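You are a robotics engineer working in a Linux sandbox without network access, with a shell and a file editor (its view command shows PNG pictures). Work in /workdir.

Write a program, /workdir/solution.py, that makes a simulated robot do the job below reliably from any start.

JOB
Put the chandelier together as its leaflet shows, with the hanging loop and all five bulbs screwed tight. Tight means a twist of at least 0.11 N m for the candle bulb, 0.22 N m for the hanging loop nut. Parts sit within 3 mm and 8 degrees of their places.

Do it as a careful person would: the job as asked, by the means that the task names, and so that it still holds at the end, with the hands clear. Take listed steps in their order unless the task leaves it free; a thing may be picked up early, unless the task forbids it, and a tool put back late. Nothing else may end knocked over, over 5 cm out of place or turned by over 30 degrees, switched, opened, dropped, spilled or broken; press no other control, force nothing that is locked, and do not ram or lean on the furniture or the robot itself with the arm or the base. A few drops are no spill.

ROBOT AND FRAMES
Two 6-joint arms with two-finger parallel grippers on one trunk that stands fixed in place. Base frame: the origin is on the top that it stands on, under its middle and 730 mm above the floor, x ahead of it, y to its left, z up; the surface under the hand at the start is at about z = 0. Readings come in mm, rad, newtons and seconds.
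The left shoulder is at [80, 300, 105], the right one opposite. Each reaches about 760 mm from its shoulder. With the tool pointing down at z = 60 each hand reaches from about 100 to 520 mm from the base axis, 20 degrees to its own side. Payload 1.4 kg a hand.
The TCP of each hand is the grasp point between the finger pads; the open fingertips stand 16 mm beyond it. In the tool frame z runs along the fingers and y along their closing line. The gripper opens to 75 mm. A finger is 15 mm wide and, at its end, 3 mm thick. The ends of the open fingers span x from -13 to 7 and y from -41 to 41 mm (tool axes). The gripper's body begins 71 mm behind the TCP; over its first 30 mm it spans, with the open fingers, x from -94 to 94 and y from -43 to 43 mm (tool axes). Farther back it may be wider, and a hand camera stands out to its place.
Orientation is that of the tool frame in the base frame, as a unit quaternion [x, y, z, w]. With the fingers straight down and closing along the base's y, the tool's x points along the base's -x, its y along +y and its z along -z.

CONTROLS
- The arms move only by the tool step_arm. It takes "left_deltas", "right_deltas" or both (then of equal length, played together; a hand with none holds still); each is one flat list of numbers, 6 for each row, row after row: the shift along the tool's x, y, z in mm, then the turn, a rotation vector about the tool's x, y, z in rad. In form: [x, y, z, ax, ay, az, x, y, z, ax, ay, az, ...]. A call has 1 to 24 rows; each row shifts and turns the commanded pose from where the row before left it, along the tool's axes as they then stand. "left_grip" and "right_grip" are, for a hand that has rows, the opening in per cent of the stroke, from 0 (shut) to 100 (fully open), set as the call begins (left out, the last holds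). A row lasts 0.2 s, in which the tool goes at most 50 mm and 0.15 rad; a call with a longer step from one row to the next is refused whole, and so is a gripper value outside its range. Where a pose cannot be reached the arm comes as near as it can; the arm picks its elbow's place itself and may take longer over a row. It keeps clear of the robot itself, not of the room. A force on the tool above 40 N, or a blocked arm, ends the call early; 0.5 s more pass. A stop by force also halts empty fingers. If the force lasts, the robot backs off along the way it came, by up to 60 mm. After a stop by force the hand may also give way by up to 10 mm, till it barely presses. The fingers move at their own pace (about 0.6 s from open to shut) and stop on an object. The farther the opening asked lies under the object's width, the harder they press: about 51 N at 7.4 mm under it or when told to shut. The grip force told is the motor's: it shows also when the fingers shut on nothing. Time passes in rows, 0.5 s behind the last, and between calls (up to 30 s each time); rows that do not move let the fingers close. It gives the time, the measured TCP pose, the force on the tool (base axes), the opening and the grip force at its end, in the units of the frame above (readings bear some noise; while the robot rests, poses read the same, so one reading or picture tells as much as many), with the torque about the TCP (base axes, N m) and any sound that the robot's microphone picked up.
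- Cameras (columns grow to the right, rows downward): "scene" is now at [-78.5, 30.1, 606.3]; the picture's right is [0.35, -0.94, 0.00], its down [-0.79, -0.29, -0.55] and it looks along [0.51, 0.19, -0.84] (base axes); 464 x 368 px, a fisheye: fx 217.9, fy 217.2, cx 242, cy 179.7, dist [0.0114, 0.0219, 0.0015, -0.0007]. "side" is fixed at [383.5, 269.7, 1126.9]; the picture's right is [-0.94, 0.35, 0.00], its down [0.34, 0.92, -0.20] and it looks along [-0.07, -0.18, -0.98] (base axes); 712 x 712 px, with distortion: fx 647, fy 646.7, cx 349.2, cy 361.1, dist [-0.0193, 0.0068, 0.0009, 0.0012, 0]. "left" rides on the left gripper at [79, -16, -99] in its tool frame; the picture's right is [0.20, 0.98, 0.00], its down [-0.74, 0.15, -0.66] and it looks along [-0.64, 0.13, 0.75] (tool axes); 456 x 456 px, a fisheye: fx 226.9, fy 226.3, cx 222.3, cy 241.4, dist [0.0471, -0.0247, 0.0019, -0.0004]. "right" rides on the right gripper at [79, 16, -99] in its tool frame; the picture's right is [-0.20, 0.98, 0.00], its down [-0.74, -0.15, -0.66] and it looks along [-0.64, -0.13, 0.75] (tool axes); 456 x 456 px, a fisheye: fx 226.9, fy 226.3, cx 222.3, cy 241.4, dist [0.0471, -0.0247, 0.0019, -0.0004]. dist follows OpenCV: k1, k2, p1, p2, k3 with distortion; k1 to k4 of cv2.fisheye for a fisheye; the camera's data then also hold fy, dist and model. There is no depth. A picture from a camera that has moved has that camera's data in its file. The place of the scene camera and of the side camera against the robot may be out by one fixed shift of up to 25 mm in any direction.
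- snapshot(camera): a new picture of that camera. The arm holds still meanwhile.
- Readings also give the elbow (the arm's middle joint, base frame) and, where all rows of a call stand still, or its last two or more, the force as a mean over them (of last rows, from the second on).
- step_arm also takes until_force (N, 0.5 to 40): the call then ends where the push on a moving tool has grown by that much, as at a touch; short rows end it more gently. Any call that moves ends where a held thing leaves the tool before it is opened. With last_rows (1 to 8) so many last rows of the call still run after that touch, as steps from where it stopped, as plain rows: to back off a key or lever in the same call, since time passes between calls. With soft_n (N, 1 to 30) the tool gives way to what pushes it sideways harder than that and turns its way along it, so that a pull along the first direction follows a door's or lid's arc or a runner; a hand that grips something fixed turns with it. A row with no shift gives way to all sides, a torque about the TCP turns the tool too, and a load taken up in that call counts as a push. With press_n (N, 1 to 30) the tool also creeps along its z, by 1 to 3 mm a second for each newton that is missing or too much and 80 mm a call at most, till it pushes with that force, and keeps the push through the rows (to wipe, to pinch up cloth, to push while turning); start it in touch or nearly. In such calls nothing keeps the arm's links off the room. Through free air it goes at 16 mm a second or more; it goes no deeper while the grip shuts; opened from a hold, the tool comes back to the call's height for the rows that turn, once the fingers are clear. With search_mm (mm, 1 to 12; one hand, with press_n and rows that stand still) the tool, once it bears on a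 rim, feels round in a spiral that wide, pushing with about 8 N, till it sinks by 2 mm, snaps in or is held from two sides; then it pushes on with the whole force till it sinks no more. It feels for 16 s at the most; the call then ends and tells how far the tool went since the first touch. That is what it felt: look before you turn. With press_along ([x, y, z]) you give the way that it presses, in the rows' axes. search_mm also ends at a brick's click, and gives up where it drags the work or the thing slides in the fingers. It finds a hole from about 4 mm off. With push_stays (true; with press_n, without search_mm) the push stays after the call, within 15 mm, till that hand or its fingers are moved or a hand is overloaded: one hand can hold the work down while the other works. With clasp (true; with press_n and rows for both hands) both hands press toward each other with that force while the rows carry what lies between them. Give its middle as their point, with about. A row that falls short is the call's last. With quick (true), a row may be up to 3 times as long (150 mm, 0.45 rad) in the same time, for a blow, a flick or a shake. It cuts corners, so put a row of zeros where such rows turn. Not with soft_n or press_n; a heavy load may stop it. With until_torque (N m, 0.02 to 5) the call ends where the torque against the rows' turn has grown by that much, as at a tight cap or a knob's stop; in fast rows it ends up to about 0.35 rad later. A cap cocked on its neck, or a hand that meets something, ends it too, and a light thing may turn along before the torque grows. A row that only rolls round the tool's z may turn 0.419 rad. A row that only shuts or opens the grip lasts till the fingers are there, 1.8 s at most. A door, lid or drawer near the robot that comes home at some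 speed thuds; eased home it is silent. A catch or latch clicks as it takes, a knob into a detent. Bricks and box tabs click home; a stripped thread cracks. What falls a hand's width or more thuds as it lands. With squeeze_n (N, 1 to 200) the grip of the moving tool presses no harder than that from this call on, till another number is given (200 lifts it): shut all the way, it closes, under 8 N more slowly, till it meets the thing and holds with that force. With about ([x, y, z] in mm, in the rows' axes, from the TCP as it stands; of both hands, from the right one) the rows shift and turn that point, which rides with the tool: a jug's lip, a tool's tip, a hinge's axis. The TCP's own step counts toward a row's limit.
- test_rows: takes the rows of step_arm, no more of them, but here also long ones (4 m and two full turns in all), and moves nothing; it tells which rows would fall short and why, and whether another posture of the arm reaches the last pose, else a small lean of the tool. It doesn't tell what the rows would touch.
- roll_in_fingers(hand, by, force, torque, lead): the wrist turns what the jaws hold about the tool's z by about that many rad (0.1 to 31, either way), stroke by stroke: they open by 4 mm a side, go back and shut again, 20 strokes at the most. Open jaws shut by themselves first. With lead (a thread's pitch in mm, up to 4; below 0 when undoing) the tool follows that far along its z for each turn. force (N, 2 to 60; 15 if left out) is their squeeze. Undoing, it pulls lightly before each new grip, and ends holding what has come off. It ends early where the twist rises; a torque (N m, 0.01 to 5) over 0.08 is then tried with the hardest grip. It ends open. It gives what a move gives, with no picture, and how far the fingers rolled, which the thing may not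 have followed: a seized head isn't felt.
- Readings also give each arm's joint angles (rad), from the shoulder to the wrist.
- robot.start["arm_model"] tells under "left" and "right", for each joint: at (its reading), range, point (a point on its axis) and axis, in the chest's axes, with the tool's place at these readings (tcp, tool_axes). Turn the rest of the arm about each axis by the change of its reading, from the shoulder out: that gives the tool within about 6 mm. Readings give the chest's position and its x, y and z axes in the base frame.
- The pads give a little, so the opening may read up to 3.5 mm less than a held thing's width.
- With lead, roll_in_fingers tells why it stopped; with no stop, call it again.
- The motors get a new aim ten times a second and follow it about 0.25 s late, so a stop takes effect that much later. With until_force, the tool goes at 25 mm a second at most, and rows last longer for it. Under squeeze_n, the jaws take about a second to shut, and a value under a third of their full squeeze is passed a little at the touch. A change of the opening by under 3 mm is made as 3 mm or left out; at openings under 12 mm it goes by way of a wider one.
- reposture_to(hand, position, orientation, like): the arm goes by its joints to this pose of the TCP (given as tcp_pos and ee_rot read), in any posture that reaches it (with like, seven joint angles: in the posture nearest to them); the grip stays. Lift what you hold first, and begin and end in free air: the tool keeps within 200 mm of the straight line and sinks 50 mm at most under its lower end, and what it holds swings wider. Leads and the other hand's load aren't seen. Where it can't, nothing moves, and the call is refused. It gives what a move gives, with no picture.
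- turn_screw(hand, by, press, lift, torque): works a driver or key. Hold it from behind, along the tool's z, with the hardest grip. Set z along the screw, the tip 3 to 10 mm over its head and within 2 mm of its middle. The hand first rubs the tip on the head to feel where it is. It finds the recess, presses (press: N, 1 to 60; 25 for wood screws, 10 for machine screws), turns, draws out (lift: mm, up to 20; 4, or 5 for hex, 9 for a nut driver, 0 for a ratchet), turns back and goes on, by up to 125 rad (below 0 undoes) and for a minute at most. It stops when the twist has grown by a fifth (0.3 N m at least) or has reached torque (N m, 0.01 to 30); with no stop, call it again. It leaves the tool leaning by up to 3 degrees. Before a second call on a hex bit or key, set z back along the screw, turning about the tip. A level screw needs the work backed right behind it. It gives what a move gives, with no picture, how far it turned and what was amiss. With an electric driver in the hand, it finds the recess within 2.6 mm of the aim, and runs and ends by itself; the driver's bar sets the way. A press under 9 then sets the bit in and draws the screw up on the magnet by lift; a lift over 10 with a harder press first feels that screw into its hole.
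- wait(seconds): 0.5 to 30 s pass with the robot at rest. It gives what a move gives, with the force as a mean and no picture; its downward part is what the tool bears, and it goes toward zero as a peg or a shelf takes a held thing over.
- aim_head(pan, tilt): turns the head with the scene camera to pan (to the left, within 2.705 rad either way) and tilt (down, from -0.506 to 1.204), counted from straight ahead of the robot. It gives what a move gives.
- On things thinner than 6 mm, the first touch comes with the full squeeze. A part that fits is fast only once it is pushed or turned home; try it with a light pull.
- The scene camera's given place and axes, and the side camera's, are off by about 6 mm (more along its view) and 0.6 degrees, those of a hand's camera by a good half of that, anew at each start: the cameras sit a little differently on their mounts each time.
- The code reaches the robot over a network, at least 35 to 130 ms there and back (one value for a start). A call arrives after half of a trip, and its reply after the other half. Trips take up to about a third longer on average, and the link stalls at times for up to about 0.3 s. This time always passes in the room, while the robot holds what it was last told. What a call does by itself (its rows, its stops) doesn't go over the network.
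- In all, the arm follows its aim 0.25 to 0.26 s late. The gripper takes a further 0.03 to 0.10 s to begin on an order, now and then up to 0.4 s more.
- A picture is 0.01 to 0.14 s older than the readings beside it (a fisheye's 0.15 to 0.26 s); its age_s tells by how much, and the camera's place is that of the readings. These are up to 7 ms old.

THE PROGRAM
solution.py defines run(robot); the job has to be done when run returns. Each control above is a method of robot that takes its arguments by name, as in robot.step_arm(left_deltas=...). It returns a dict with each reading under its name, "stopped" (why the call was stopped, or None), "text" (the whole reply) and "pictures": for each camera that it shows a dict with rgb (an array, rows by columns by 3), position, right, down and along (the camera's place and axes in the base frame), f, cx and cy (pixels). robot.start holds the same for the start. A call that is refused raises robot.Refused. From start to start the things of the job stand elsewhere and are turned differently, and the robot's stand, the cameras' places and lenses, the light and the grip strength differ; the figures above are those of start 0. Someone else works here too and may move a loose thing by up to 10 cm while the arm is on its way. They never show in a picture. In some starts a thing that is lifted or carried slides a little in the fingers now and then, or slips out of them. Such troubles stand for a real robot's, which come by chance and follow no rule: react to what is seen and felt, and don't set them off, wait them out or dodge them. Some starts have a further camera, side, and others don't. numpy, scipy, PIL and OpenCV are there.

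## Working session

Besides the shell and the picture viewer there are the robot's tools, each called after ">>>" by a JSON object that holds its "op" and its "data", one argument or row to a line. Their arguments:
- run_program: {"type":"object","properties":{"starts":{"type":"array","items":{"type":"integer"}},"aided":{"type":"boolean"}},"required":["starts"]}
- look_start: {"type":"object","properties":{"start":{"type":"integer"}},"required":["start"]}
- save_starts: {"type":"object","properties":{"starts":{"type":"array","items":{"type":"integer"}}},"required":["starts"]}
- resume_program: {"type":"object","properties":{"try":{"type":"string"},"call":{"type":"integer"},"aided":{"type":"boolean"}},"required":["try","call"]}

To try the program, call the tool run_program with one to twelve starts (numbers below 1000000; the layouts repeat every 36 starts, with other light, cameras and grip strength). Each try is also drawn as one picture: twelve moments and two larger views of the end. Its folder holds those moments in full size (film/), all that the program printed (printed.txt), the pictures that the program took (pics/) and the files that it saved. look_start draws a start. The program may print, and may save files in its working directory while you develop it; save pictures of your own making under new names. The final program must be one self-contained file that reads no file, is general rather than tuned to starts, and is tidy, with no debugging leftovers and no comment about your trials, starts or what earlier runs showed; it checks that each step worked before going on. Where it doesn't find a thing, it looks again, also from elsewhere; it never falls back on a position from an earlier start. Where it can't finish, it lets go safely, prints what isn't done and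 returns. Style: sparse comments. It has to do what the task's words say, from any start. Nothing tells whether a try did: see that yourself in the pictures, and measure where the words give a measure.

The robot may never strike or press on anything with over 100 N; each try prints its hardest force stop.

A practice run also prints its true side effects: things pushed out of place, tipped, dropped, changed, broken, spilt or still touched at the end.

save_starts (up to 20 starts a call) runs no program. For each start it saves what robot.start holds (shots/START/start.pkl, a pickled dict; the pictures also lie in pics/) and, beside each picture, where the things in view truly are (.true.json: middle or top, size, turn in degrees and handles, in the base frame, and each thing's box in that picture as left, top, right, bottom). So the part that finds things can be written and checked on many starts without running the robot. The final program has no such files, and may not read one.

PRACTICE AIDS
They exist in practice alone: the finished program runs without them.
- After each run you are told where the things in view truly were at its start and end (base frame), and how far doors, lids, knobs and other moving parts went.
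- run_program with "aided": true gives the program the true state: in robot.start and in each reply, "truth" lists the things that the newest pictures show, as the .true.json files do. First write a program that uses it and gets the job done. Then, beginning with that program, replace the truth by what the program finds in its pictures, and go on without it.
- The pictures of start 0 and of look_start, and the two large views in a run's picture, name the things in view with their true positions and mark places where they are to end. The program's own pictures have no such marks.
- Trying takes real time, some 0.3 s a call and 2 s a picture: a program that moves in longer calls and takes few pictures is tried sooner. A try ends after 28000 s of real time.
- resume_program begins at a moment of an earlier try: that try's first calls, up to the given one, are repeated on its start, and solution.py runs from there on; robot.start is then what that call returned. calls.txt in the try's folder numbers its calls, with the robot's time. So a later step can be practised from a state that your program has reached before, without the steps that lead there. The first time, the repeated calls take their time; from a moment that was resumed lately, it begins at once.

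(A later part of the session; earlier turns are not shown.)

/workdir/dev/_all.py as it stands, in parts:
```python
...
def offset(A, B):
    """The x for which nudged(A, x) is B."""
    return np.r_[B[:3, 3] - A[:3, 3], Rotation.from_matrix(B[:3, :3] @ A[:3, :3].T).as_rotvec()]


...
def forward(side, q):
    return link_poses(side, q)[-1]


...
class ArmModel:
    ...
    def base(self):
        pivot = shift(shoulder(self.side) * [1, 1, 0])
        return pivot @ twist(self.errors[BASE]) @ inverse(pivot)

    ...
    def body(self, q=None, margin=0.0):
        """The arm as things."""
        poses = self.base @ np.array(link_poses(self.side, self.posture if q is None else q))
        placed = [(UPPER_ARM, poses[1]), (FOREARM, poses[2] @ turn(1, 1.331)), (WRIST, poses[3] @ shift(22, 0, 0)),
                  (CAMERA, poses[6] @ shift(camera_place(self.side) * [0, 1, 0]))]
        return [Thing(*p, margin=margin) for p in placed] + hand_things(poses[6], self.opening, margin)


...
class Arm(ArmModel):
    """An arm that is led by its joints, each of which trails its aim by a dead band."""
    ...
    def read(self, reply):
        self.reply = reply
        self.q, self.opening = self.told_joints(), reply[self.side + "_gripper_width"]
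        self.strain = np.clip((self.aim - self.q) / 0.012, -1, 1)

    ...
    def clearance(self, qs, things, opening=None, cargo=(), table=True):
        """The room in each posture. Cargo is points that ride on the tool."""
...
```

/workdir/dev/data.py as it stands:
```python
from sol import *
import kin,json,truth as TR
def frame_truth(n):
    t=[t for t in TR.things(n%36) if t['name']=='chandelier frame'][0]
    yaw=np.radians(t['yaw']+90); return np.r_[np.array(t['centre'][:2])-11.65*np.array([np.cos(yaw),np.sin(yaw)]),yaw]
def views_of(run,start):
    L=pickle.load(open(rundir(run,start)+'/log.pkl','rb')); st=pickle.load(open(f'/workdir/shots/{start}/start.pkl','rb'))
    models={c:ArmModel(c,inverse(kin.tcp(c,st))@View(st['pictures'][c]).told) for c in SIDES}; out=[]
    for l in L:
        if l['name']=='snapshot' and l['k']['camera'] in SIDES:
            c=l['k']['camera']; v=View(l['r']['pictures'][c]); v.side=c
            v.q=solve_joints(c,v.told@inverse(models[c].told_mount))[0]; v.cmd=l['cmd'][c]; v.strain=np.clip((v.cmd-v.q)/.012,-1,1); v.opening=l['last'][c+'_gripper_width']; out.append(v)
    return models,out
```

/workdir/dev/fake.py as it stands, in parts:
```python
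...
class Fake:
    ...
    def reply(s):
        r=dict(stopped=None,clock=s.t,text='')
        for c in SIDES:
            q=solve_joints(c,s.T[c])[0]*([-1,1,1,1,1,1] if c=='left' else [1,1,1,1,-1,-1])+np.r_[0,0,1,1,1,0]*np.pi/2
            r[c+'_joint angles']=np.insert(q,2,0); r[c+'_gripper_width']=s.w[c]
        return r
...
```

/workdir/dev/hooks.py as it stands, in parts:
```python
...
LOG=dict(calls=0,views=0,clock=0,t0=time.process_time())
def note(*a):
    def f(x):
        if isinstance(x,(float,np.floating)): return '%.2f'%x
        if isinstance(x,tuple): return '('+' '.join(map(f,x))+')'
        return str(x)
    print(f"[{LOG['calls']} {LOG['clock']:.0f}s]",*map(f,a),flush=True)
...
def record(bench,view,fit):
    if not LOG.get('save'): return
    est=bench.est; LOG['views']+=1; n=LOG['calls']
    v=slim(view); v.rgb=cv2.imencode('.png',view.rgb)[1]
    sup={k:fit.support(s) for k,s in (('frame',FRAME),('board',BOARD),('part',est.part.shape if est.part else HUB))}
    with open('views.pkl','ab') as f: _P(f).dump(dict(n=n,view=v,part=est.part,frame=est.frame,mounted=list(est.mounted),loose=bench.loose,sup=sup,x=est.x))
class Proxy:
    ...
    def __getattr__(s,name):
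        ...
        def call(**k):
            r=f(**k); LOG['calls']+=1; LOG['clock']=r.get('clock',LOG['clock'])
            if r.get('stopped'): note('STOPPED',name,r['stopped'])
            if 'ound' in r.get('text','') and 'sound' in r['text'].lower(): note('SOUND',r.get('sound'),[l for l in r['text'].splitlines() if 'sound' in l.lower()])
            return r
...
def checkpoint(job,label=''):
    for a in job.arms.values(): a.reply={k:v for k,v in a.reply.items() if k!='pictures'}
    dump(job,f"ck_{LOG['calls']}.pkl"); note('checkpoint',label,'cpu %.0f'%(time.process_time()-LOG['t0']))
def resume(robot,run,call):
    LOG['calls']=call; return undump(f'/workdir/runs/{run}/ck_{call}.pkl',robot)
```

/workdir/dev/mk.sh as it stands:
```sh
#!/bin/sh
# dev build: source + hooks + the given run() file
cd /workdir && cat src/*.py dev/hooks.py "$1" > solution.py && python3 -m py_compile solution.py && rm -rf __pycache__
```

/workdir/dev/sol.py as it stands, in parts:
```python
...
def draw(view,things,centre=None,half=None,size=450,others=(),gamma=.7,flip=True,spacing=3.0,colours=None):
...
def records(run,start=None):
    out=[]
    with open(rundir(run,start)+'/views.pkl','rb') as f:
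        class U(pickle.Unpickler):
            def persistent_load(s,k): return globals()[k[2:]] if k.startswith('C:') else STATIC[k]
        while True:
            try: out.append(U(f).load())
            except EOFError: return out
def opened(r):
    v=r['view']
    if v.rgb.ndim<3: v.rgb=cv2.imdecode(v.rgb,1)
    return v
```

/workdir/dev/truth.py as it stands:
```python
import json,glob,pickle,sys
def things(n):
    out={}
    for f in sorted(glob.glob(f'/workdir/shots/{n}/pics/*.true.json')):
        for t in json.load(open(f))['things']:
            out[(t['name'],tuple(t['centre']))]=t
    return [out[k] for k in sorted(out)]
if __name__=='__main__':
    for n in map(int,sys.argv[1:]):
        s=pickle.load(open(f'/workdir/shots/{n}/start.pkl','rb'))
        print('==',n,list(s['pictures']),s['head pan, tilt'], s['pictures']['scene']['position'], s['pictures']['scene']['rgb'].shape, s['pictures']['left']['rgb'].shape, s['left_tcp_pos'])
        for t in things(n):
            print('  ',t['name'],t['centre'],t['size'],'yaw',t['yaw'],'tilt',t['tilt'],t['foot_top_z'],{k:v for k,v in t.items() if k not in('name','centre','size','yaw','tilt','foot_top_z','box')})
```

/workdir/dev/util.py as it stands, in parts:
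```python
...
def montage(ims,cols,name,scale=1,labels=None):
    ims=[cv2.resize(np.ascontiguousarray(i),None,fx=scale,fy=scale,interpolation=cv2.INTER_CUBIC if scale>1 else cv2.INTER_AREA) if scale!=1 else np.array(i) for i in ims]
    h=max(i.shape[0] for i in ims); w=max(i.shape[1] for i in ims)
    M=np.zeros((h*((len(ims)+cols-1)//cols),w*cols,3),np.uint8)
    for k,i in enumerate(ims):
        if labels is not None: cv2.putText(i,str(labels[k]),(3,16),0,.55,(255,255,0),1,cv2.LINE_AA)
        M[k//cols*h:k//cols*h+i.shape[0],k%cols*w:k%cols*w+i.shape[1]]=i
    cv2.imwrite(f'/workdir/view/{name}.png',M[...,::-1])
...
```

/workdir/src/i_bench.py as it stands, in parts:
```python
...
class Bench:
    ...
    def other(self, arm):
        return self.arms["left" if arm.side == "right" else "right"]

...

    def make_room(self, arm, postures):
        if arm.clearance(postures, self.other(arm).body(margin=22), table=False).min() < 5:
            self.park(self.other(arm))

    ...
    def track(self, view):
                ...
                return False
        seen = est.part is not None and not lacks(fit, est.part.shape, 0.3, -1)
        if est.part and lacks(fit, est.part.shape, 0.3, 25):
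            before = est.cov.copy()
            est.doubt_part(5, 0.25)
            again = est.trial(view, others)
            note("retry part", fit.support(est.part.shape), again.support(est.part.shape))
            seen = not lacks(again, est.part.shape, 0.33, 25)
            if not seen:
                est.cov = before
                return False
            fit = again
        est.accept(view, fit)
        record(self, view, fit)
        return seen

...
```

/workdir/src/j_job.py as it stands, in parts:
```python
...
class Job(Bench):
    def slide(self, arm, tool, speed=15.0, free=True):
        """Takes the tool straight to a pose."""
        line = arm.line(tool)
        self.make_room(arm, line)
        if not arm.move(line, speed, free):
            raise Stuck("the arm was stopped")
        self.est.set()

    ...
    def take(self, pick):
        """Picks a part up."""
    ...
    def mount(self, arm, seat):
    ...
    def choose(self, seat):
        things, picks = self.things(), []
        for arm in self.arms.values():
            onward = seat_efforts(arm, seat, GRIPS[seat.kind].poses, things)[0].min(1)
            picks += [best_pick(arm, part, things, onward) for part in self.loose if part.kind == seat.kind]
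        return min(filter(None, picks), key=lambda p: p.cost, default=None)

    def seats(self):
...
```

>>> {"op": "run_program", "data": {
  "starts": [0,2]
}}

```text
start 0: the program ran to its end; ended at 176 s after 103 calls; force stops 0; side effects: chandelier vase is still touched; picture: runs/012_start0/film.png
truly, at the start (base frame, mm): chandelier frame middle [397.0, 90.0, 115.0], turned -90.0 degrees; brass drip cup middle [485.0, 465.0, 27.0], turned -90.0 degrees; candle sleeve middle [201.0, 173.0, 40.0], turned 144.0 degrees; brass drip cup middle [485.0, 380.0, 27.0], turned -90.0 degrees; candle sleeve middle [227.0, 80.0, 40.0], turned -51.0 degrees; brass drip cup middle [485.0, 295.0, 27.0], turned -90.0 degrees; candle sleeve middle [196.0, 335.0, 40.0], turned 12.0 degrees; brass drip cup middle [400.0, 465.0, 27.0], turned -90.0 degrees; candle sleeve middle [310.0, 383.0, 40.0], turned -50.0 degrees; brass drip cup middle [400.0, 380.0, 27.0], turned -90.0 degrees; candle sleeve middle [274.0, 260.0, 40.0], turned -63.0 degrees; brass column foot middle [164.0, -73.0, 8.0], turned -172.0 degrees; wooden column vase middle [376.0, -356.0, 25.0], turned 25.0 degrees; green column ball middle [523.0, -361.0, 17.0], turned 171.0 degrees; brass column neck middle [233.0, -347.0, 8.0], turned 150.0 degrees; candle bulb middle [162.0, -235.0, 17.0], turned 127.0 degrees
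truly, at the end (base frame, mm): chandelier frame middle [397.0, 90.0, 115.0], turned -90.0 degrees; brass drip cup middle [485.0, 465.0, 27.0], turned -90.0 degrees; candle sleeve middle [201.0, 173.0, 40.0], turned 144.0 degrees; brass drip cup middle [485.0, 380.0, 27.0], turned -90.0 degrees; candle sleeve middle [227.0, 80.0, 40.0], turned -51.0 degrees; brass drip cup middle [485.0, 295.0, 27.0], turned -90.0 degrees; candle sleeve middle [196.0, 335.0, 40.0], turned 13.0 degrees; brass drip cup middle [400.0, 465.0, 27.0], turned -90.0 degrees; candle sleeve middle [310.0, 383.0, 40.0], turned -50.0 degrees; brass drip cup middle [400.0, 380.0, 27.0], turned -90.0 degrees; candle sleeve middle [274.0, 260.0, 40.0], turned -63.0 degrees; brass column foot middle [385.0, 91.0, 95.0], turned -134.0 degrees; wooden column vase middle [373.0, -356.0, 64.0], turned 25.0 degrees; green column ball middle [523.0, -361.0, 17.0], turned 171.0 degrees; brass column neck middle [233.0, -347.0, 8.0], turned 150.0 degrees; candle bulb middle [162.0, -235.0, 17.0], turned 127.0 degrees
[54 94s] {} [381.58  94.68   0.01 362.18  94.45   0.01]
[54 94s] checkpoint survey cpu 26
[54 94s] == foot (right 4.64)
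[56 119s] take 14 [ 0.69  0.97  0.1   0.   -0.02  0.  ]
[58 121s] take 0 [-0.14 -0.09  0.11 -0.    0.   -0.  ]
[60 123s] grasp error [-0.64  2.49  0.22  0.02  0.01 -0.  ]
[62 124s] grasp error [-0.78  2.39  0.24  0.02  0.01 -0.01]
[64 126s] grasp error [-0.11  2.48  0.4   0.01  0.01 -0.  ]
[66 127s] grasp error [-0.06  2.44  0.41  0.01  0.01  0.  ]
[68 130s] width 52.00 54
[70 132s] in hand [ 0.9   0.26  0.14  0.01 -0.01  0.01]
[70 132s] put on 2.36 release 35.40
[72 141s] watch 170.00
[73 141s] retry part (0.21 50) (0.39 64)
[74 141s] enter [  5.19   6.82 -27.  ] [ -4.48 -23.04] [True, True] [381.28  94.18   0.01]
[78 147s] enter [0.32 0.33 5.07] [  3.5  -26.84] [False, True] [381.26  94.21   0.01]
[81 149s] lower 85.00 [-0.13  0.07  5.41] [-5.6  -6.29] [True, True] [381.28  94.28   0.01]
[84 152s] lower 40.00 [-0.4  -0.06  0.16] [-5.11 -5.07] [True, True] [381.46  94.38   0.01]
[87 154s] lower 35.40 [-0.46 -0.14 -1.78] [ 1.52 -1.92] [True, True] [381.56  94.45   0.01]
[91 157s] seated [ 0.09 -0.41  0.49  0.01 -0.    0.  ] [False, True]
[91 157s] checkpoint foot cpu 34
[91 157s] == vase (right 1.95)
[94 166s] take 14 [-0.6  -0.57  0.07 -0.01 -0.   -0.  ]
[96 169s] take 0 [-0.    0.26  0.19  0.    0.    0.  ]
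[98 170s] retry part (0.25 103) (0.26 105)
[98 170s] grasp error [-1.24 -2.1  -0.03 -0.01  0.01 -0.  ]
[100 171s] retry part (0.27 106) (0.29 105)
[100 171s] grasp error [-0.62 -0.66  1.15 -0.01  0.   -0.  ]
[101 174s] width 41.60 43.80
[103 176s] retry part (0.18 97) (0.26 85)
Traceback (most recent call last):
  File "solution.py", line 1934, in run
    b.take(p); b.mount(p.arm,seat); checkpoint(b,seat.kind)
    ~~~~~~^^^
  File "solution.py", line 1742, in take
    self.check_hold(arm)
    ~~~~~~~~~~~~~~~^^^^^
  File "solution.py", line 1748, in check_hold
    raise Missing(part)
<run_path>.Missing: lost sight of a vase

start 2: the program ran to its end; ended at 138 s after 71 calls; force stops 0; side effects: none; picture: runs/012_start2/film.png
truly, at the start (base frame, mm): chandelier frame middle [397.0, 90.0, 115.0], turned -90.0 degrees; brass drip cup middle [485.0, 465.0, 27.0], turned -90.0 degrees; candle sleeve middle [234.0, 545.0, 12.0], turned -9.0 degrees; brass drip cup middle [485.0, 380.0, 27.0], turned -90.0 degrees; candle sleeve middle [266.0, 467.0, 40.0], turned 64.0 degrees; brass drip cup middle [485.0, 295.0, 27.0], turned -90.0 degrees; candle sleeve middle [387.0, 248.0, 40.0], turned 10.0 degrees; brass drip cup middle [400.0, 465.0, 27.0], turned -90.0 degrees; candle sleeve middle [292.0, 550.0, 12.0], turned 1.0 degrees; brass drip cup middle [400.0, 380.0, 27.0], turned -90.0 degrees; candle sleeve middle [318.0, 298.0, 40.0], turned 121.0 degrees; brass column foot middle [147.0, -231.0, 8.0], turned -128.0 degrees; wooden column vase middle [256.0, -101.0, 37.0], turned 176.0 degrees; green column ball middle [590.0, -307.0, 18.0], turned -140.0 degrees; brass column neck middle [413.0, -354.0, 8.0], turned 156.0 degrees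; candle bulb middle [397.0, -89.0, 29.0], turned 88.0 degrees
truly, at the end (base frame, mm): chandelier frame middle [397.0, 90.0, 115.0], turned -90.0 degrees; brass drip cup middle [485.0, 465.0, 27.0], turned -90.0 degrees; candle sleeve middle [234.0, 545.0, 12.0], turned -9.0 degrees; brass drip cup middle [485.0, 380.0, 27.0], turned -90.0 degrees; candle sleeve middle [266.0, 467.0, 40.0], turned 64.0 degrees; brass drip cup middle [485.0, 295.0, 27.0], turned -90.0 degrees; candle sleeve middle [387.0, 248.0, 40.0], turned 10.0 degrees; brass drip cup middle [400.0, 465.0, 27.0], turned -90.0 degrees; candle sleeve middle [292.0, 550.0, 12.0], turned 1.0 degrees; brass drip cup middle [400.0, 380.0, 27.0], turned -90.0 degrees; candle sleeve middle [318.0, 298.0, 40.0], turned 121.0 degrees; brass column foot middle [147.0, -231.0, 8.0], turned -128.0 degrees; wooden column vase middle [256.0, -101.0, 37.0], turned 176.0 degrees; green column ball middle [590.0, -307.0, 18.0], turned -140.0 degrees; brass column neck middle [413.0, -354.0, 8.0], turned 156.0 degrees; candle bulb middle [397.0, -89.0, 29.0], turned 88.0 degrees
[54 96s] {} [388.38  89.7   -0.01 369.14  89.73  -0.  ]
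[54 96s] checkpoint survey cpu 25
[54 96s] == foot (left 4.62)
[57 123s] take 14 [ 0.3  -1.85 -0.05 -0.01 -0.    0.  ]
[59 124s] take 0 [-0.05 -0.11 -0.11 -0.    0.   -0.  ]
[61 126s] grasp error [ -0.89  -1.91 -24.72   0.     0.01  -0.  ]
[63 126s] grasp error [ -0.76  -1.81 -24.74   0.     0.01  -0.  ]
[65 128s] grasp error [ -0.7   -1.75 -24.71   0.     0.01  -0.  ]
[67 128s] grasp error [ -0.66  -1.7  -24.69   0.     0.01  -0.  ]
[69 134s] width 0.00 54
Traceback (most recent call last):
  File "solution.py", line 1934, in run
    b.take(p); b.mount(p.arm,seat); checkpoint(b,seat.kind)
    ~~~~~~^^^
  File "solution.py", line 1737, in take
    raise Missing(part)
<run_path>.Missing: lost sight of a foot
```

```bash
cd /workdir && tail -50 runs/012_start0/calls.txt | tr '\n' ';'; echo; tail -18 runs/012_start2/calls.txt | tr '\n' ';'; ls runs/012_start0 runs/012_start0/pics | head -30; cd dev; cat > show.py <<'EOF'
from rep import *
# show.py run start first last [half]
run,start,a,b=map(int,sys.argv[1:5]); half=float(sys.argv[5]) if len(sys.argv)>5 else 70
R=[r for r in records(run,start) if a<=r['n']<=b]; ims=[]; lab=[]
for r in R:
    v=opened(r); p=r['part']; th=[r['frame']]+[p]*bool(p); o=th+r['mounted']+r['loose']
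    ims.append(draw(v,th,p.centre if p and half else None,half,size=320,others=o,spacing=4)); lab.append('%d %s f%.2f p%.2f'%(r['n'],v.side[0],r['sup']['frame'][0],r['sup']['part'][0]))
montage(ims,min(5,len(ims)),'a',labels=lab)
EOF
python3 show.py 12 0 56 103
```

```text
54 94.4 s step_arm;55 119.0 s step_arm;56 119.1 s snapshot;57 121.3 s step_arm;58 121.4 s snapshot;59 123.0 s step_arm;60 123.0 s snapshot;61 124.3 s step_arm;62 124.4 s snapshot;63 125.5 s step_arm;64 125.6 s snapshot;65 126.9 s step_arm;66 126.9 s snapshot;67 128.1 s step_arm;68 130.2 s step_arm;69 132.2 s step_arm;70 132.2 s snapshot;71 138.1 s step_arm;72 141.0 s step_arm;73 141.0 s snapshot;74 141.6 s snapshot;75 144.8 s step_arm;76 146.6 s step_arm;77 146.6 s snapshot;78 146.9 s snapshot;79 149.4 s step_arm;80 149.4 s snapshot;81 149.6 s snapshot;82 152.1 s step_arm;83 152.2 s snapshot;84 152.5 s snapshot;85 154.0 s step_arm;86 154.1 s snapshot;87 154.3 s snapshot;88 155.6 s step_arm;89 157.4 s step_arm;90 157.5 s snapshot;91 157.7 s snapshot;92 164.3 s step_arm;93 166.5 s step_arm;94 166.6 s snapshot;95 168.6 s step_arm;96 168.7 s snapshot;97 170.0 s step_arm;98 170.0 s snapshot;99 171.3 s step_arm;100 171.3 s snapshot;101 173.6 s step_arm;102 175.6 s step_arm;103 175.6 s snapshot;
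54 95.6 s step_arm;55 121.7 s step_arm;56 122.8 s step_arm;57 122.9 s snapshot;58 124.5 s step_arm;59 124.6 s snapshot;60 125.5 s step_arm;61 125.6 s snapshot;62 126.5 s step_arm;63 126.6 s snapshot;64 127.5 s step_arm;65 127.5 s snapshot;66 128.5 s step_arm;67 128.5 s snapshot;68 129.4 s step_arm;69 134.4 s step_arm;70 135.6 s step_arm;71 138.1 s step_arm;runs/012_start0:
calls.txt
ck_54.pkl
ck_91.pkl
film
film.png
pics
printed.txt
solution.py
views.pkl

runs/012_start0/pics:
000_left.json
000_left.png
000_right.json
000_right.png
000_scene.json
000_scene.png
000_side.json
000_side.png
005_left.json
005_left.png
008_left.json
008_left.png
010_left.json
010_left.png
013_left.json
013_left.png
017_right.json
017_right.png
```

View /workdir/view/a.png

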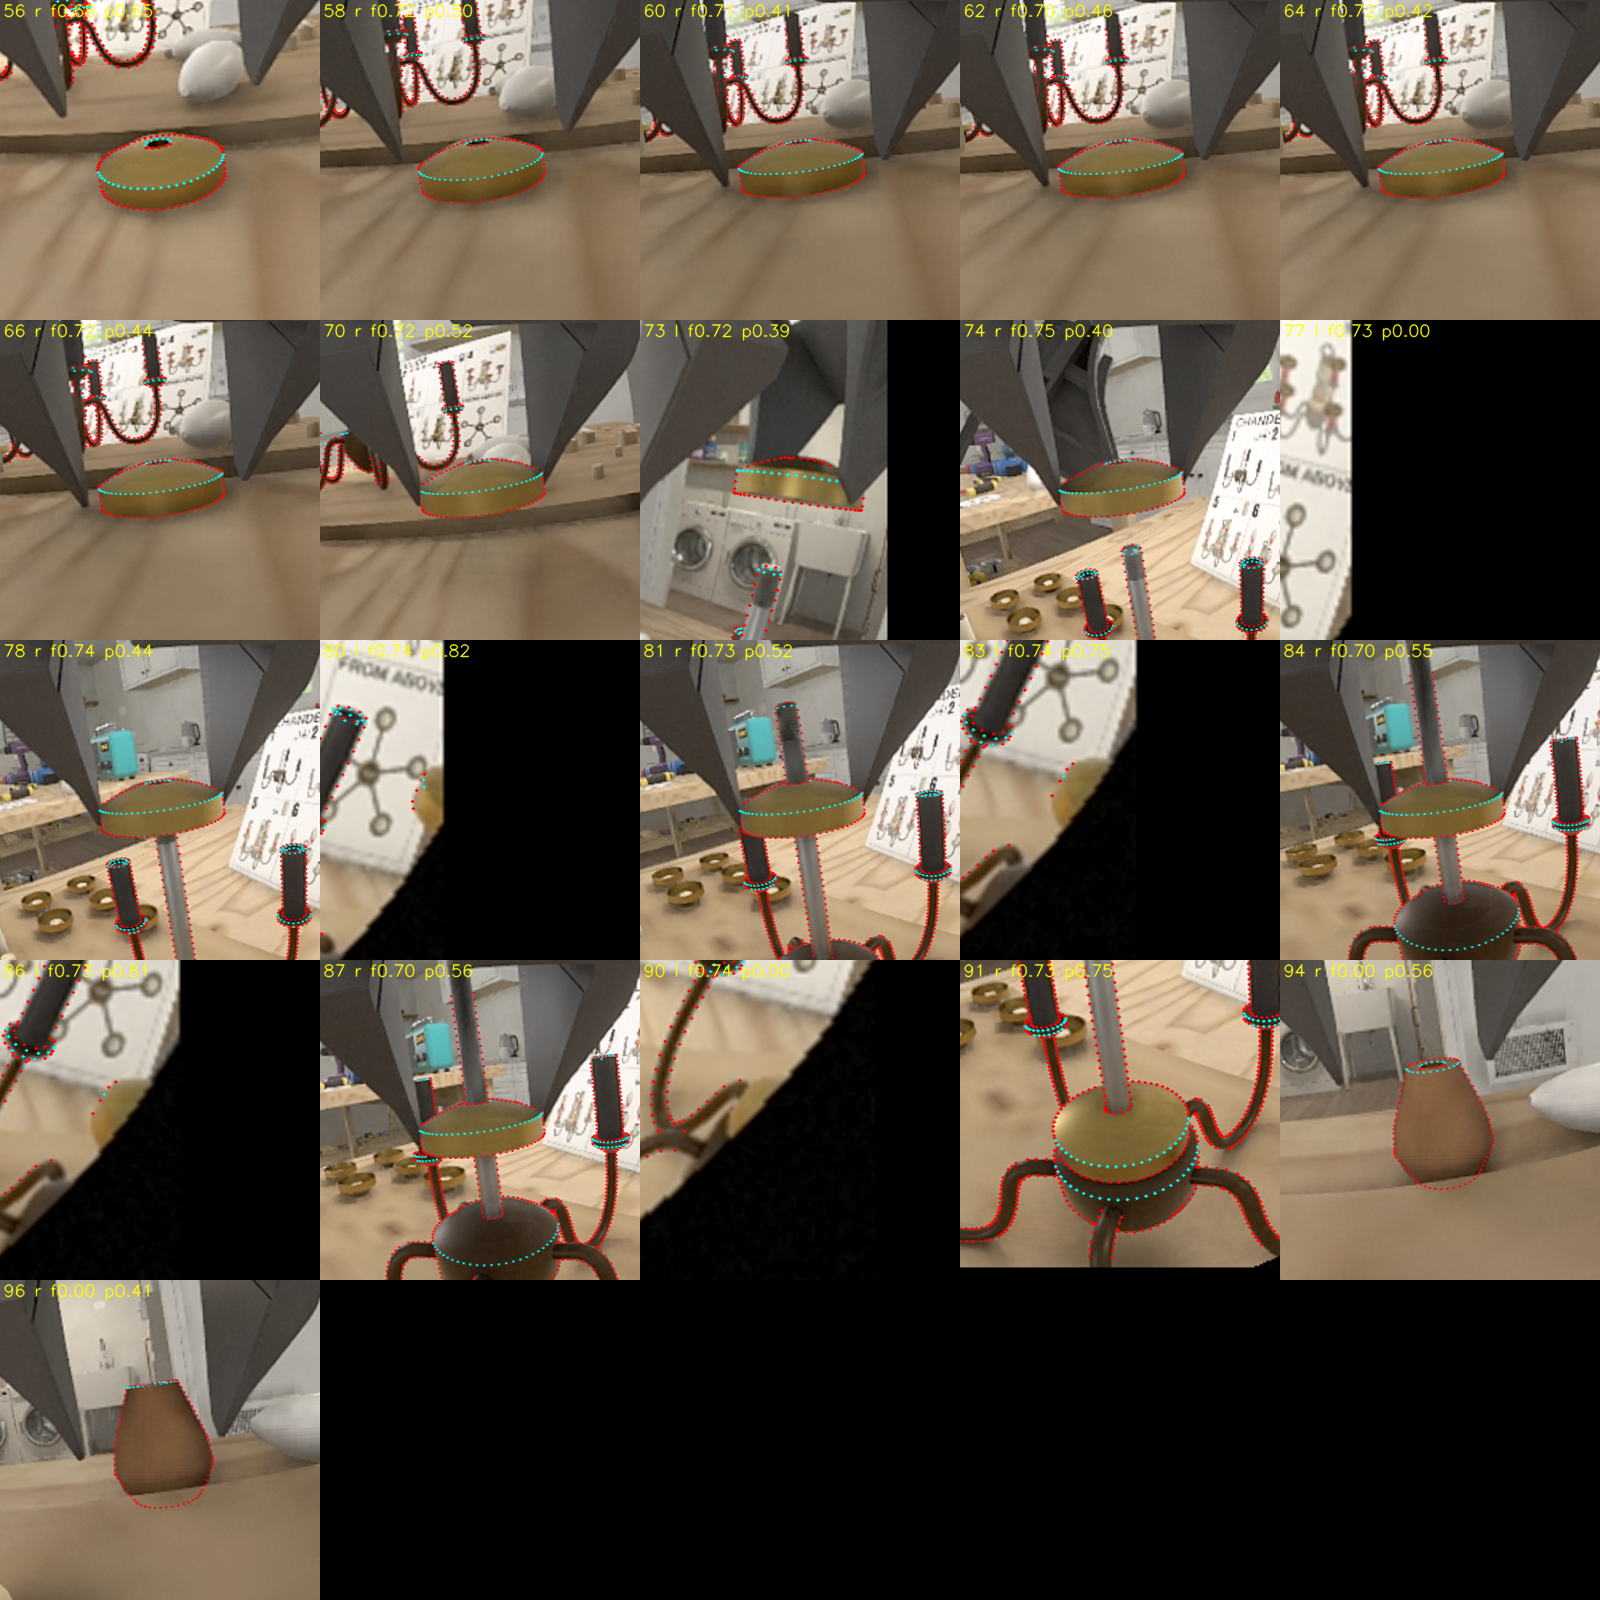

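```bash
cd /workdir && python3 - <<'EOF'
p='dev/hooks.py'; s=open(p).read()
s+='''_move=Arm.move
def _traced(self,postures,speed=40.0,free=True,**o):
    p0,a0,b0=self.posture,self.aim.copy(),self.band.copy(); n=LOG['calls']; r=_move(self,postures,speed,free,**o); g=np.array(postures[-1])
    e=offset(self.base@forward(self.side,g),self.tool); f=lambda x:' '.join('%5.0f'%v for v in x*1000)
    with open('moves.txt','a') as out: print('%4d %s v%2.0f %s| q %s | go %s | miss %s | lag %s | band %s | mm %s'%(LOG['calls'],self.side[0],speed,'F' if free else 'c',' '.join('%5.2f'%v for v in g),f(g-p0),f(self.posture-g),f(self.aim-self.q),' '.join('%2.0f'%v for v in b0*1000),e[:3].round(1)),self.reply.get(self.side+'_ft_force'),file=out)
    return r
Arm.move=_traced
'''
s=s.replace("            if r.get('stopped'):","""            if name!='snapshot':
                with open('texts.txt','a') as out: print(LOG['calls'],name,{a:b for a,b in k.items() if 'deltas' not in a},r.get('text'),file=out)
            if r.get('stopped'):""")
open(p,'w').write(s)
p='src/i_bench.py'; s=open(p).read()
s=s.replace('''    def make_room(self, arm, postures):
        if arm.clearance(postures, self.other(arm).body(margin=22), table=False).min() < 5:''','''    def make_room(self, arm, postures, margin=25):
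        if arm.clearance(postures, self.other(arm).body(), table=False).min() < margin:''')
s=s.replace('''            if not seen:
                est.cov = before
                return False
''','''            if not seen:
                record(self, view, again)
                est.cov = before
                return False
''')
open(p,'w').write(s)
p='src/j_job.py'; s=open(p).read()
s=s.replace("self.make_room(arm, line)","self.make_room(arm, line, 2)")
open(p,'w').write(s)
EOF
cat > dev/r_col.py <<'EOF'
def run(robot):
    import traceback
    robot=Proxy(robot); LOG['save']=True
    b=resume(robot,'012_start0',54)
    try:
        for seat in b.seats()[:4]:
            p=b.choose(seat)
            note('==',seat.kind,p and (p.arm.side,p.cost))
            if p is None: break
            b.take(p); b.mount(p.arm,seat); checkpoint(b,seat.kind)
    except Stuck: traceback.print_exc(file=sys.stdout)
EOF
dev/mk.sh dev/r_col.py
```

```text
(no output)
```

>>> {"op": "resume_program", "data": {
  "try": "012_start0",
  "call": 54
}}

```text
start 0: the program ran to its end; ended at 163 s after 65 calls; force stops 0; side effects: chandelier vase is still touched; picture: runs/013_start0/film.png
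truly, at the start (base frame, mm): chandelier frame middle [397.0, 90.0, 115.0], turned -90.0 degrees; brass drip cup middle [485.0, 465.0, 27.0], turned -90.0 degrees; candle sleeve middle [201.0, 173.0, 40.0], turned 144.0 degrees; brass drip cup middle [485.0, 380.0, 27.0], turned -90.0 degrees; candle sleeve middle [227.0, 80.0, 40.0], turned -51.0 degrees; brass drip cup middle [485.0, 295.0, 27.0], turned -90.0 degrees; candle sleeve middle [196.0, 335.0, 40.0], turned 12.0 degrees; brass drip cup middle [400.0, 465.0, 27.0], turned -90.0 degrees; candle sleeve middle [310.0, 383.0, 40.0], turned -50.0 degrees; brass drip cup middle [400.0, 380.0, 27.0], turned -90.0 degrees; candle sleeve middle [274.0, 260.0, 40.0], turned -63.0 degrees; brass column foot middle [164.0, -73.0, 8.0], turned -172.0 degrees; wooden column vase middle [376.0, -356.0, 25.0], turned 25.0 degrees; green column ball middle [523.0, -361.0, 17.0], turned 171.0 degrees; brass column neck middle [233.0, -347.0, 8.0], turned 150.0 degrees; candle bulb middle [162.0, -235.0, 17.0], turned 127.0 degrees
truly, at the end (base frame, mm): chandelier frame middle [397.0, 90.0, 115.0], turned -90.0 degrees; brass drip cup middle [485.0, 465.0, 27.0], turned -90.0 degrees; candle sleeve middle [201.0, 173.0, 40.0], turned 144.0 degrees; brass drip cup middle [485.0, 380.0, 27.0], turned -90.0 degrees; candle sleeve middle [227.0, 80.0, 40.0], turned -51.0 degrees; brass drip cup middle [485.0, 295.0, 27.0], turned -90.0 degrees; candle sleeve middle [196.0, 335.0, 40.0], turned 12.0 degrees; brass drip cup middle [400.0, 465.0, 27.0], turned -90.0 degrees; candle sleeve middle [310.0, 383.0, 40.0], turned -50.0 degrees; brass drip cup middle [400.0, 380.0, 27.0], turned -90.0 degrees; candle sleeve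 middle [274.0, 260.0, 40.0], turned -63.0 degrees; brass column foot middle [385.0, 90.0, 95.0], turned -135.0 degrees; wooden column vase middle [373.0, -356.0, 65.0], turned 25.0 degrees; green column ball middle [523.0, -361.0, 17.0], turned 171.0 degrees; brass column neck middle [233.0, -347.0, 8.0], turned 150.0 degrees; candle bulb middle [162.0, -235.0, 17.0], turned 127.0 degrees
[54 0s] == foot (right 4.64)
[56 99s] take 14 [ 0.6   1.04  0.22  0.   -0.02  0.  ]
[58 101s] take 0 [-0.13 -0.1   0.12 -0.    0.   -0.  ]
[60 103s] grasp error [ 0.3   2.21  0.33  0.02  0.   -0.01]
[62 104s] grasp error [ 0.11  2.19  0.23  0.02  0.   -0.01]
[64 105s] grasp error [ 0.75  2.08  0.44  0.01  0.   -0.  ]
[66 107s] grasp error [ 0.63  2.15  0.44  0.01  0.   -0.  ]
[68 110s] width 52.00 54
[70 112s] in hand [-1.28 -0.06  1.46 -0.01 -0.02  0.03]
[70 112s] put on 2.84 release 35.40
[72 120s] watch 170.00
[73 120s] retry part (0.29 75) (0.31 76)
[74 120s] enter [ -0.13   3.77 -29.31] [-35.04   7.88] [False, True] [381.23  94.16   0.01]
[77 124s] enter [-2.5   3.35 -5.57] [ 0.2  -1.14] [True, True] [381.25  94.15   0.01]
[80 126s] enter [ 1.34  0.06 -5.38] [-4.93 -2.82] [True, True] [381.26  94.15   0.01]
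[83 127s] enter [ 0.94  0.16 -5.63] [-1.52  6.06] [True, True] [381.27  94.15   0.01]
[86 129s] enter [-0.04 -0.31 -3.68] [ 2.41 12.12] [True, True] [381.28  94.15   0.01]
[89 131s] enter [-0.44  0.21  8.32] [ 16.27 -15.97] [True, True] [381.52  94.02   0.01]
[92 134s] lower 85.00 [-0.17  0.36  9.3 ] [ 27.58 -24.8 ] [True, True] [381.51  94.06   0.01]
[95 137s] lower 40.00 [-0.67 -0.18  6.63] [-10.04  -8.16] [True, True] [381.45  94.11   0.01]
[98 139s] lower 35.40 [-0.15  0.75 -0.73] [ 4.08 -6.44] [True, True] [381.65  94.15   0.01]
[102 143s] seated [ 0.26 -0.12  0.54  0.   -0.    0.  ] [True, True]
[102 143s] checkpoint foot cpu 11
[102 143s] == vase (right 1.95)
[105 150s] take 14 [-0.28 -0.66  0.1  -0.01 -0.   -0.  ]
[107 152s] take 0 [-0.12  0.21  0.14  0.    0.    0.  ]
[109 154s] retry part (0.29 106) (0.29 106)
[109 154s] grasp error [-1.28 -0.49  0.74 -0.    0.01  0.  ]
[111 155s] retry part (0.11 106) (0.14 101)
[111 155s] grasp error [ 4.89  1.67  1.23  0.01 -0.02  0.01]
[113 157s] retry part (0.26 107) (0.26 107)
[113 157s] grasp error [ 1.25  2.32  0.04  0.02 -0.    0.  ]
[115 158s] grasp error [-1.47  0.33  0.39  0.02  0.01  0.  ]
[117 161s] width 41.40 43.80
[119 163s] retry part (0.17 96) (0.20 106)
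Traceback (most recent call last):
  File "solution.py", line 1942, in run
    b.take(p); b.mount(p.arm,seat); checkpoint(b,seat.kind)
    ~~~~~~^^^
  File "solution.py", line 1743, in take
    self.check_hold(arm)
    ~~~~~~~~~~~~~~~^^^^^
  File "solution.py", line 1749, in check_hold
    raise Missing(part)
<run_path>.Missing: lost sight of a vase
```

```bash
cd /workdir && cat runs/013_start0/moves.txt; head -c 1500 runs/013_start0/texts.txt; cd dev; python3 show.py 13 0 107 119
```

```text
  55 r v42 F| q  1.55 -0.35  0.89 -0.88 -0.70 -1.08 | go  1778   156   810  -574  -672 -1057 | miss     3     6    -1     5     5   -11 | lag     8    11    15   -23   -22    -9 | band  9 13 14 20 20 14 | mm [-1.6 -0.2 -1.5] [2.0, 0.0, 3.2]
  57 r v15 F| q  1.51 -0.30  0.99 -1.07 -0.70 -1.02 | go   -42    39    97  -191   -11    74 | miss    -3    -4    -3     1     4     7 | lag    -8    15    16   -22   -23    10 | band  9 13 14 21 20 13 | mm [0.3 0.7 1.4] [-2.0, 0.0, 3.6]
  59 r v15 F| q  1.49 -0.24  1.01 -1.16 -0.69 -1.01 | go   -14    58    20   -81     5    13 | miss     3     0    -2    16    -3    10 | lag   -10    13    16   -30    23     8 | band  9 13 15 21 20 12 | mm [-0.3 -3.  -0.2] [-5.0, -3.0, 8.5]
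  61 r v12 F| q  1.50 -0.24  1.01 -1.15 -0.70 -1.01 | go    -2     0     0    -8     0   -13 | miss     1    -3     1    10     1    14 | lag   -10    13    16   -28    23   -19 | band  9 13 15 23 20 11 | mm [-0.3 -2.5 -0.3] [-3.7, -3.8, 7.4]
  63 r v12 F| q  1.50 -0.24  1.01 -1.15 -0.70 -1.01 | go     0     0     0    -8     0   -12 | miss     2    -1     0    11     0     0 | lag   -11    12    16   -31    23   -13 | band  9 13 15 24 20 13 | mm [-0.8 -2.4 -0.7] [-2.3, -4.2, 6.9]
  65 r v12 F| q  1.50 -0.24  1.01 -1.15 -0.70 -1.01 | go    -2     0     0   -10     0     0 | miss     1    -3     2    11     2     2 | lag   -10    13    16   -32    23   -13 | band  9 13 15 26 20 13 | mm [-0.6 -2.5 -0.5] [-3.3, -3.3, 7.5]
  67 r v12 F| q  1.50 -0.24  1.01 -1.15 -0.70 -1.01 | go    -2     0     0   -10     0     0 | miss     1    -3     1     9     1     2 | lag   -11    13    16   -32    23   -13 | band  9 13 15 27 20 13 | mm [-0.6 -2.1 -0.3] [-5.6, -1.1, 8.8]
  69 r v15 F| q  1.54 -0.40  0.95 -0.93 -0.71 -1.07 | go    48  -156   -63   256   -18   -58 | miss     4    -0    13   -11     3   -22 | lag     8   -13   -22    34   -23    -4 | band  9 13 15 28 20 13 | mm [-1.6 -0.1 -3.3] [3.4, 0.4, -4.8]
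  71 r v30 F| q  0.84  0.49 -0.71 -0.56  0.17  0.11 | go  -699   882 -1676   375   881  1210 | miss   -14   -31    26   -17    13   -13 | lag    -3    30   -31   -20   -27    18 | band  9 13 17 29 20 11 | mm [ 0.8 -5.5  8.1] [-7.9, -6.8, -8.2]
  72 l v42 F| q -0.22 -0.13  0.12 -0.80 -0.18 -0.15 | go  -480   354    23  -484  -183  -163 | miss     0   -10     7     6    -1    -7 | lag    -9    20    13   -24   -16   -10 | band  9 14 17 21 17 13 | mm [-3.2  1.   0.1] [-0.4, 1.1, 2.4]
  75 r v15 F| q  0.84  0.46 -0.62 -0.62  0.17  0.11 | go    14     7    65   -40   -22     3 | miss    -6    -8    15    -6     3    -2 | lag    13    21    12   -24   -23    14 | band  7 17 20 27 22 13 | mm [ 1.1 -2.6 -0.9] [0.0, -1.8, 0.7]
  78 r v12 F| q  0.83  0.46 -0.61 -0.63  0.20  0.15 | go     0     7     0     0    33    35 | miss    -1    -5    -0    -2     4    -7 | lag    13    23    12   -22    20    16 | band  7 18 18 27 22 13 | mm [-0.6 -0.   3.1] [-1.9, -2.1, -0.1]
  81 r v12 F| q  0.83  0.46 -0.61 -0.63  0.20  0.16 | go     0     5     0     0     0    18 | miss    -1    -6     0    -1     5    -2 | lag    13    24    12   -22    15    14 | band  7 18 18 27 22 13 | mm [-0.6 -0.3  3.1] [-1.6, -2.4, 0.9]
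  84 r v12 F| q  0.83  0.46 -0.61 -0.63  0.20  0.17 | go     0     5     0     0     0     9 | miss    -0    -2     1    -2     3     0 | lag    12    20    12   -22    15    13 | band  7 18 18 27 22 14 | mm [-0.3  0.1  0.8] [-0.3, -1.4, 2.6]
  87 r v 8 c| q  0.83  0.45 -0.55 -0.67  0.22  0.16 | go    -4   -13    58   -39    11    -4 | miss    -5    11   -14    13     2     2 | lag    -5   -29    32   -40    20   -16 | band  7 18 18 27 22 14 | mm [ 2.1 -1.3 -1.8] [5.3, 7.5, 5.5]
  90 r v10 c| q  0.83  0.39 -0.30 -0.87  0.22  0.16 | go     2   -72   267  -218    -2    -1 | miss    -2    13     5    -1     1    -7 | lag    10   -31    13   -26   -22    -7 | band  7 18 18 27 22 14 | mm [ 0.7 -0.1 -8.1] [7.1, 7.7, 3.4]
  93 r v10 c| q  0.83  0.36 -0.07 -1.09  0.21  0.15 | go     1   -40   219  -216    -1    -1 | miss    -0    16    -4     5     0    -4 | lag     9   -34    22   -31   -21   -10 | band  7 18 18 27 22 14 | mm [ 0.3  0.4 -6.9] [6.2, 6.3, 2.1]
  96 r v10 c| q  0.83  0.38 -0.09 -1.07  0.20  0.15 | go     6    -1    -9    13   -13     5 | miss    -6     1    -4     5     7    -2 | lag    13   -19   -14    22   -29    16 | band  7 18 18 27 22 14 | mm [ 1.1 -1.1  0.7] [-0.3, -1.1, -3.6]
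 100 r v20 F| q  0.83  0.39 -0.27 -0.90  0.20  0.15 | go    -1     7  -177   170     1     1 | miss    -8    -7    -3    -3    10     8 | lag    -3    21   -16    28    12     7 | band  7 18 18 27 22 14 | mm [ 2.3 -1.3  5. ] [-6.8, -6.0, -5.1]
 104 r v42 F| q  0.14  0.17  0.38 -0.58 -0.78 -1.53 | go  -683  -207   651   323  -989 -1686 | miss     2     7    -2    -4     9    -5 | lag    -9    15    19   -25    17    16 | band  7 19 18 27 22 14 | mm [ 1.4  2.3 -2.3] [-0.1, 1.4, 3.5]
 106 r v15 F| q  0.14  0.21  0.46 -0.69 -0.78 -1.53 | go    -1    29    78  -110   -12     3 | miss    -3     0     6   -17    11     3 | lag    -7    18    15   -17   -26    11 | band  8 18 18 26 21 14 | mm [ 1.6  0.9 -2.1] [0.2, 0.7, 2.2]
 108 r v15 F| q  0.14  0.23  0.49 -0.74 -0.78 -1.53 | go     1    22    27   -34    -7    -1 | miss     1    -0     3    -8     1    -2 | lag     8    18    15   -20   -23   -12 | band  8 18 17 24 22 14 | mm [ 0.8  0.5 -0.7] [0.2, -0.2, 3.0]
 110 r v12 F| q  0.15  0.23  0.49 -0.75 -0.79 -1.53 | go     3     0     0     7    -8     0 | miss    -4     3    -1    22     1    -4 | lag    12    15    15     3   -22    -9 | band  8 18 17 23 22 14 | mm [-4.8 -1.8 -0.9] [-1.9, -3.4, 1.9]
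 112 r v12 F| q  0.15  0.23  0.49 -0.75 -0.80 -1.54 | go     9     0     0   -19   -13     0 | miss    -8     0    -2     7     2     1 | lag    12    15    15   -27   -23    -9 | band  8 18 17 23 22 14 | mm [-1.4 -2.4  0.1] [-1.9, -1.6, 1.7]
 114 r v12 F| q  0.15  0.23  0.49 -0.74 -0.80 -1.55 | go     7     0     0     0     0   -18 | miss     1     1     0    -8    -1    11 | lag     9    13    15   -19   -21   -20 | band  9 18 17 24 22 14 | mm [ 1.1  0.1 -0.3] [-0.3, -1.3, 2.1]
 116 r v12 F| q  0.14  0.23  0.49 -0.75 -0.78 -1.52 | go    -9    -8     0     0    23    28 | miss    -1     7     0     1     3     1 | lag    -9   -22    15   -17    21    15 | band  9 18 17 24 22 16 | mm [-1.  -0.2 -2.4] [4.1, 3.0, -0.6]
 118 r v15 F| q  0.14  0.17  0.39 -0.58 -0.77 -1.51 | go    -1   -63  -104   166     0     1 | miss     1     5     0    11     4    -1 | lag   -10   -21   -17    18    18    16 | band  9 19 17 24 22 15 | mm [-2.8  0.6 -1.8] [0.1, 0.0, -4.2]
55 step_arm {'right_grip': np.float64(93.33333333333333)} clock: 98.7
left_tcp_pos: [280.3, 360.7, 283.9]
left_ee_rot: [-0.106, 0.923, 0.061, 0.366]
left_ft_force: [1.2, -1.4, -2.3]
left_moment: [-0.13, 0.09, 0.0]
left_gripper_width: 75.0
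left_grasp_force: 0.0
left_joint angles: [-0.248, -0.499, 0.0, 1.665, 1.218, 1.593, -0.028]
left_elbow: [-43.0, 274.0, 337.0]
right_tcp_pos: [147.4, -79.2, 57.3]
right_ee_rot: [-0.161, 0.908, 0.055, 0.382]
right_ft_force: [2.0, 0.0, 3.2]
right_moment: [-0.15, 0.08, 0.09]
right_gripper_width: 70.0
right_grasp_force: 0.1
right_joint angles: [1.552, -0.342, 0.0, 2.47, 0.691, 2.307, 1.073]
right_elbow: [59.0, -369.1, 353.9]
right joints allow a turn about the tool's z of: [0.873, -1.222]
chest position: [-0.1, -0.0, 105.1]
chest axes: [[1.0, 0.0, 0.0], [0.0, 1.0, 0.0], [0.0, 0.0, 1.0]]
head pan, tilt: [0.354, 0.995]
57 step_arm {} clock: 101.1
left_tcp_pos: [280.3, 360.7, 283.9]
left_ee_rot: [-0.106, 0.923, 0.061, 0.366]
left_ft_force: [0.6, -1.0, -3.0]
left_moment: [-0.16, 0.09, 0.01]
left_gripper_width: 75.0
left_grasp_force: 0.0
left_joint angles: [-0.248, -0.499, 0.0, 1.665, 1.218, 1.593, -0.028]
left_elbow: [-43.0, 274.0, 337.0]
right_tcp_pos: [160.9, -77.1, 33.8]
right_ee_rot: [-0.164, 0.902, 0.056, 0.395]
right_ft_force: [-2.0, 0.0, 3.6]
right_moment: [-0.02, 0.12, 0.03]
right_gripper_width: 70.0
right_grasp_force: 0.1
right_joint angles: [1.503, -0.304, 0.0, 2.562, 0.499, 2.316, 0.991]
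right_elbow: [55.8, -358.9, 356.9]
right joints allo
```

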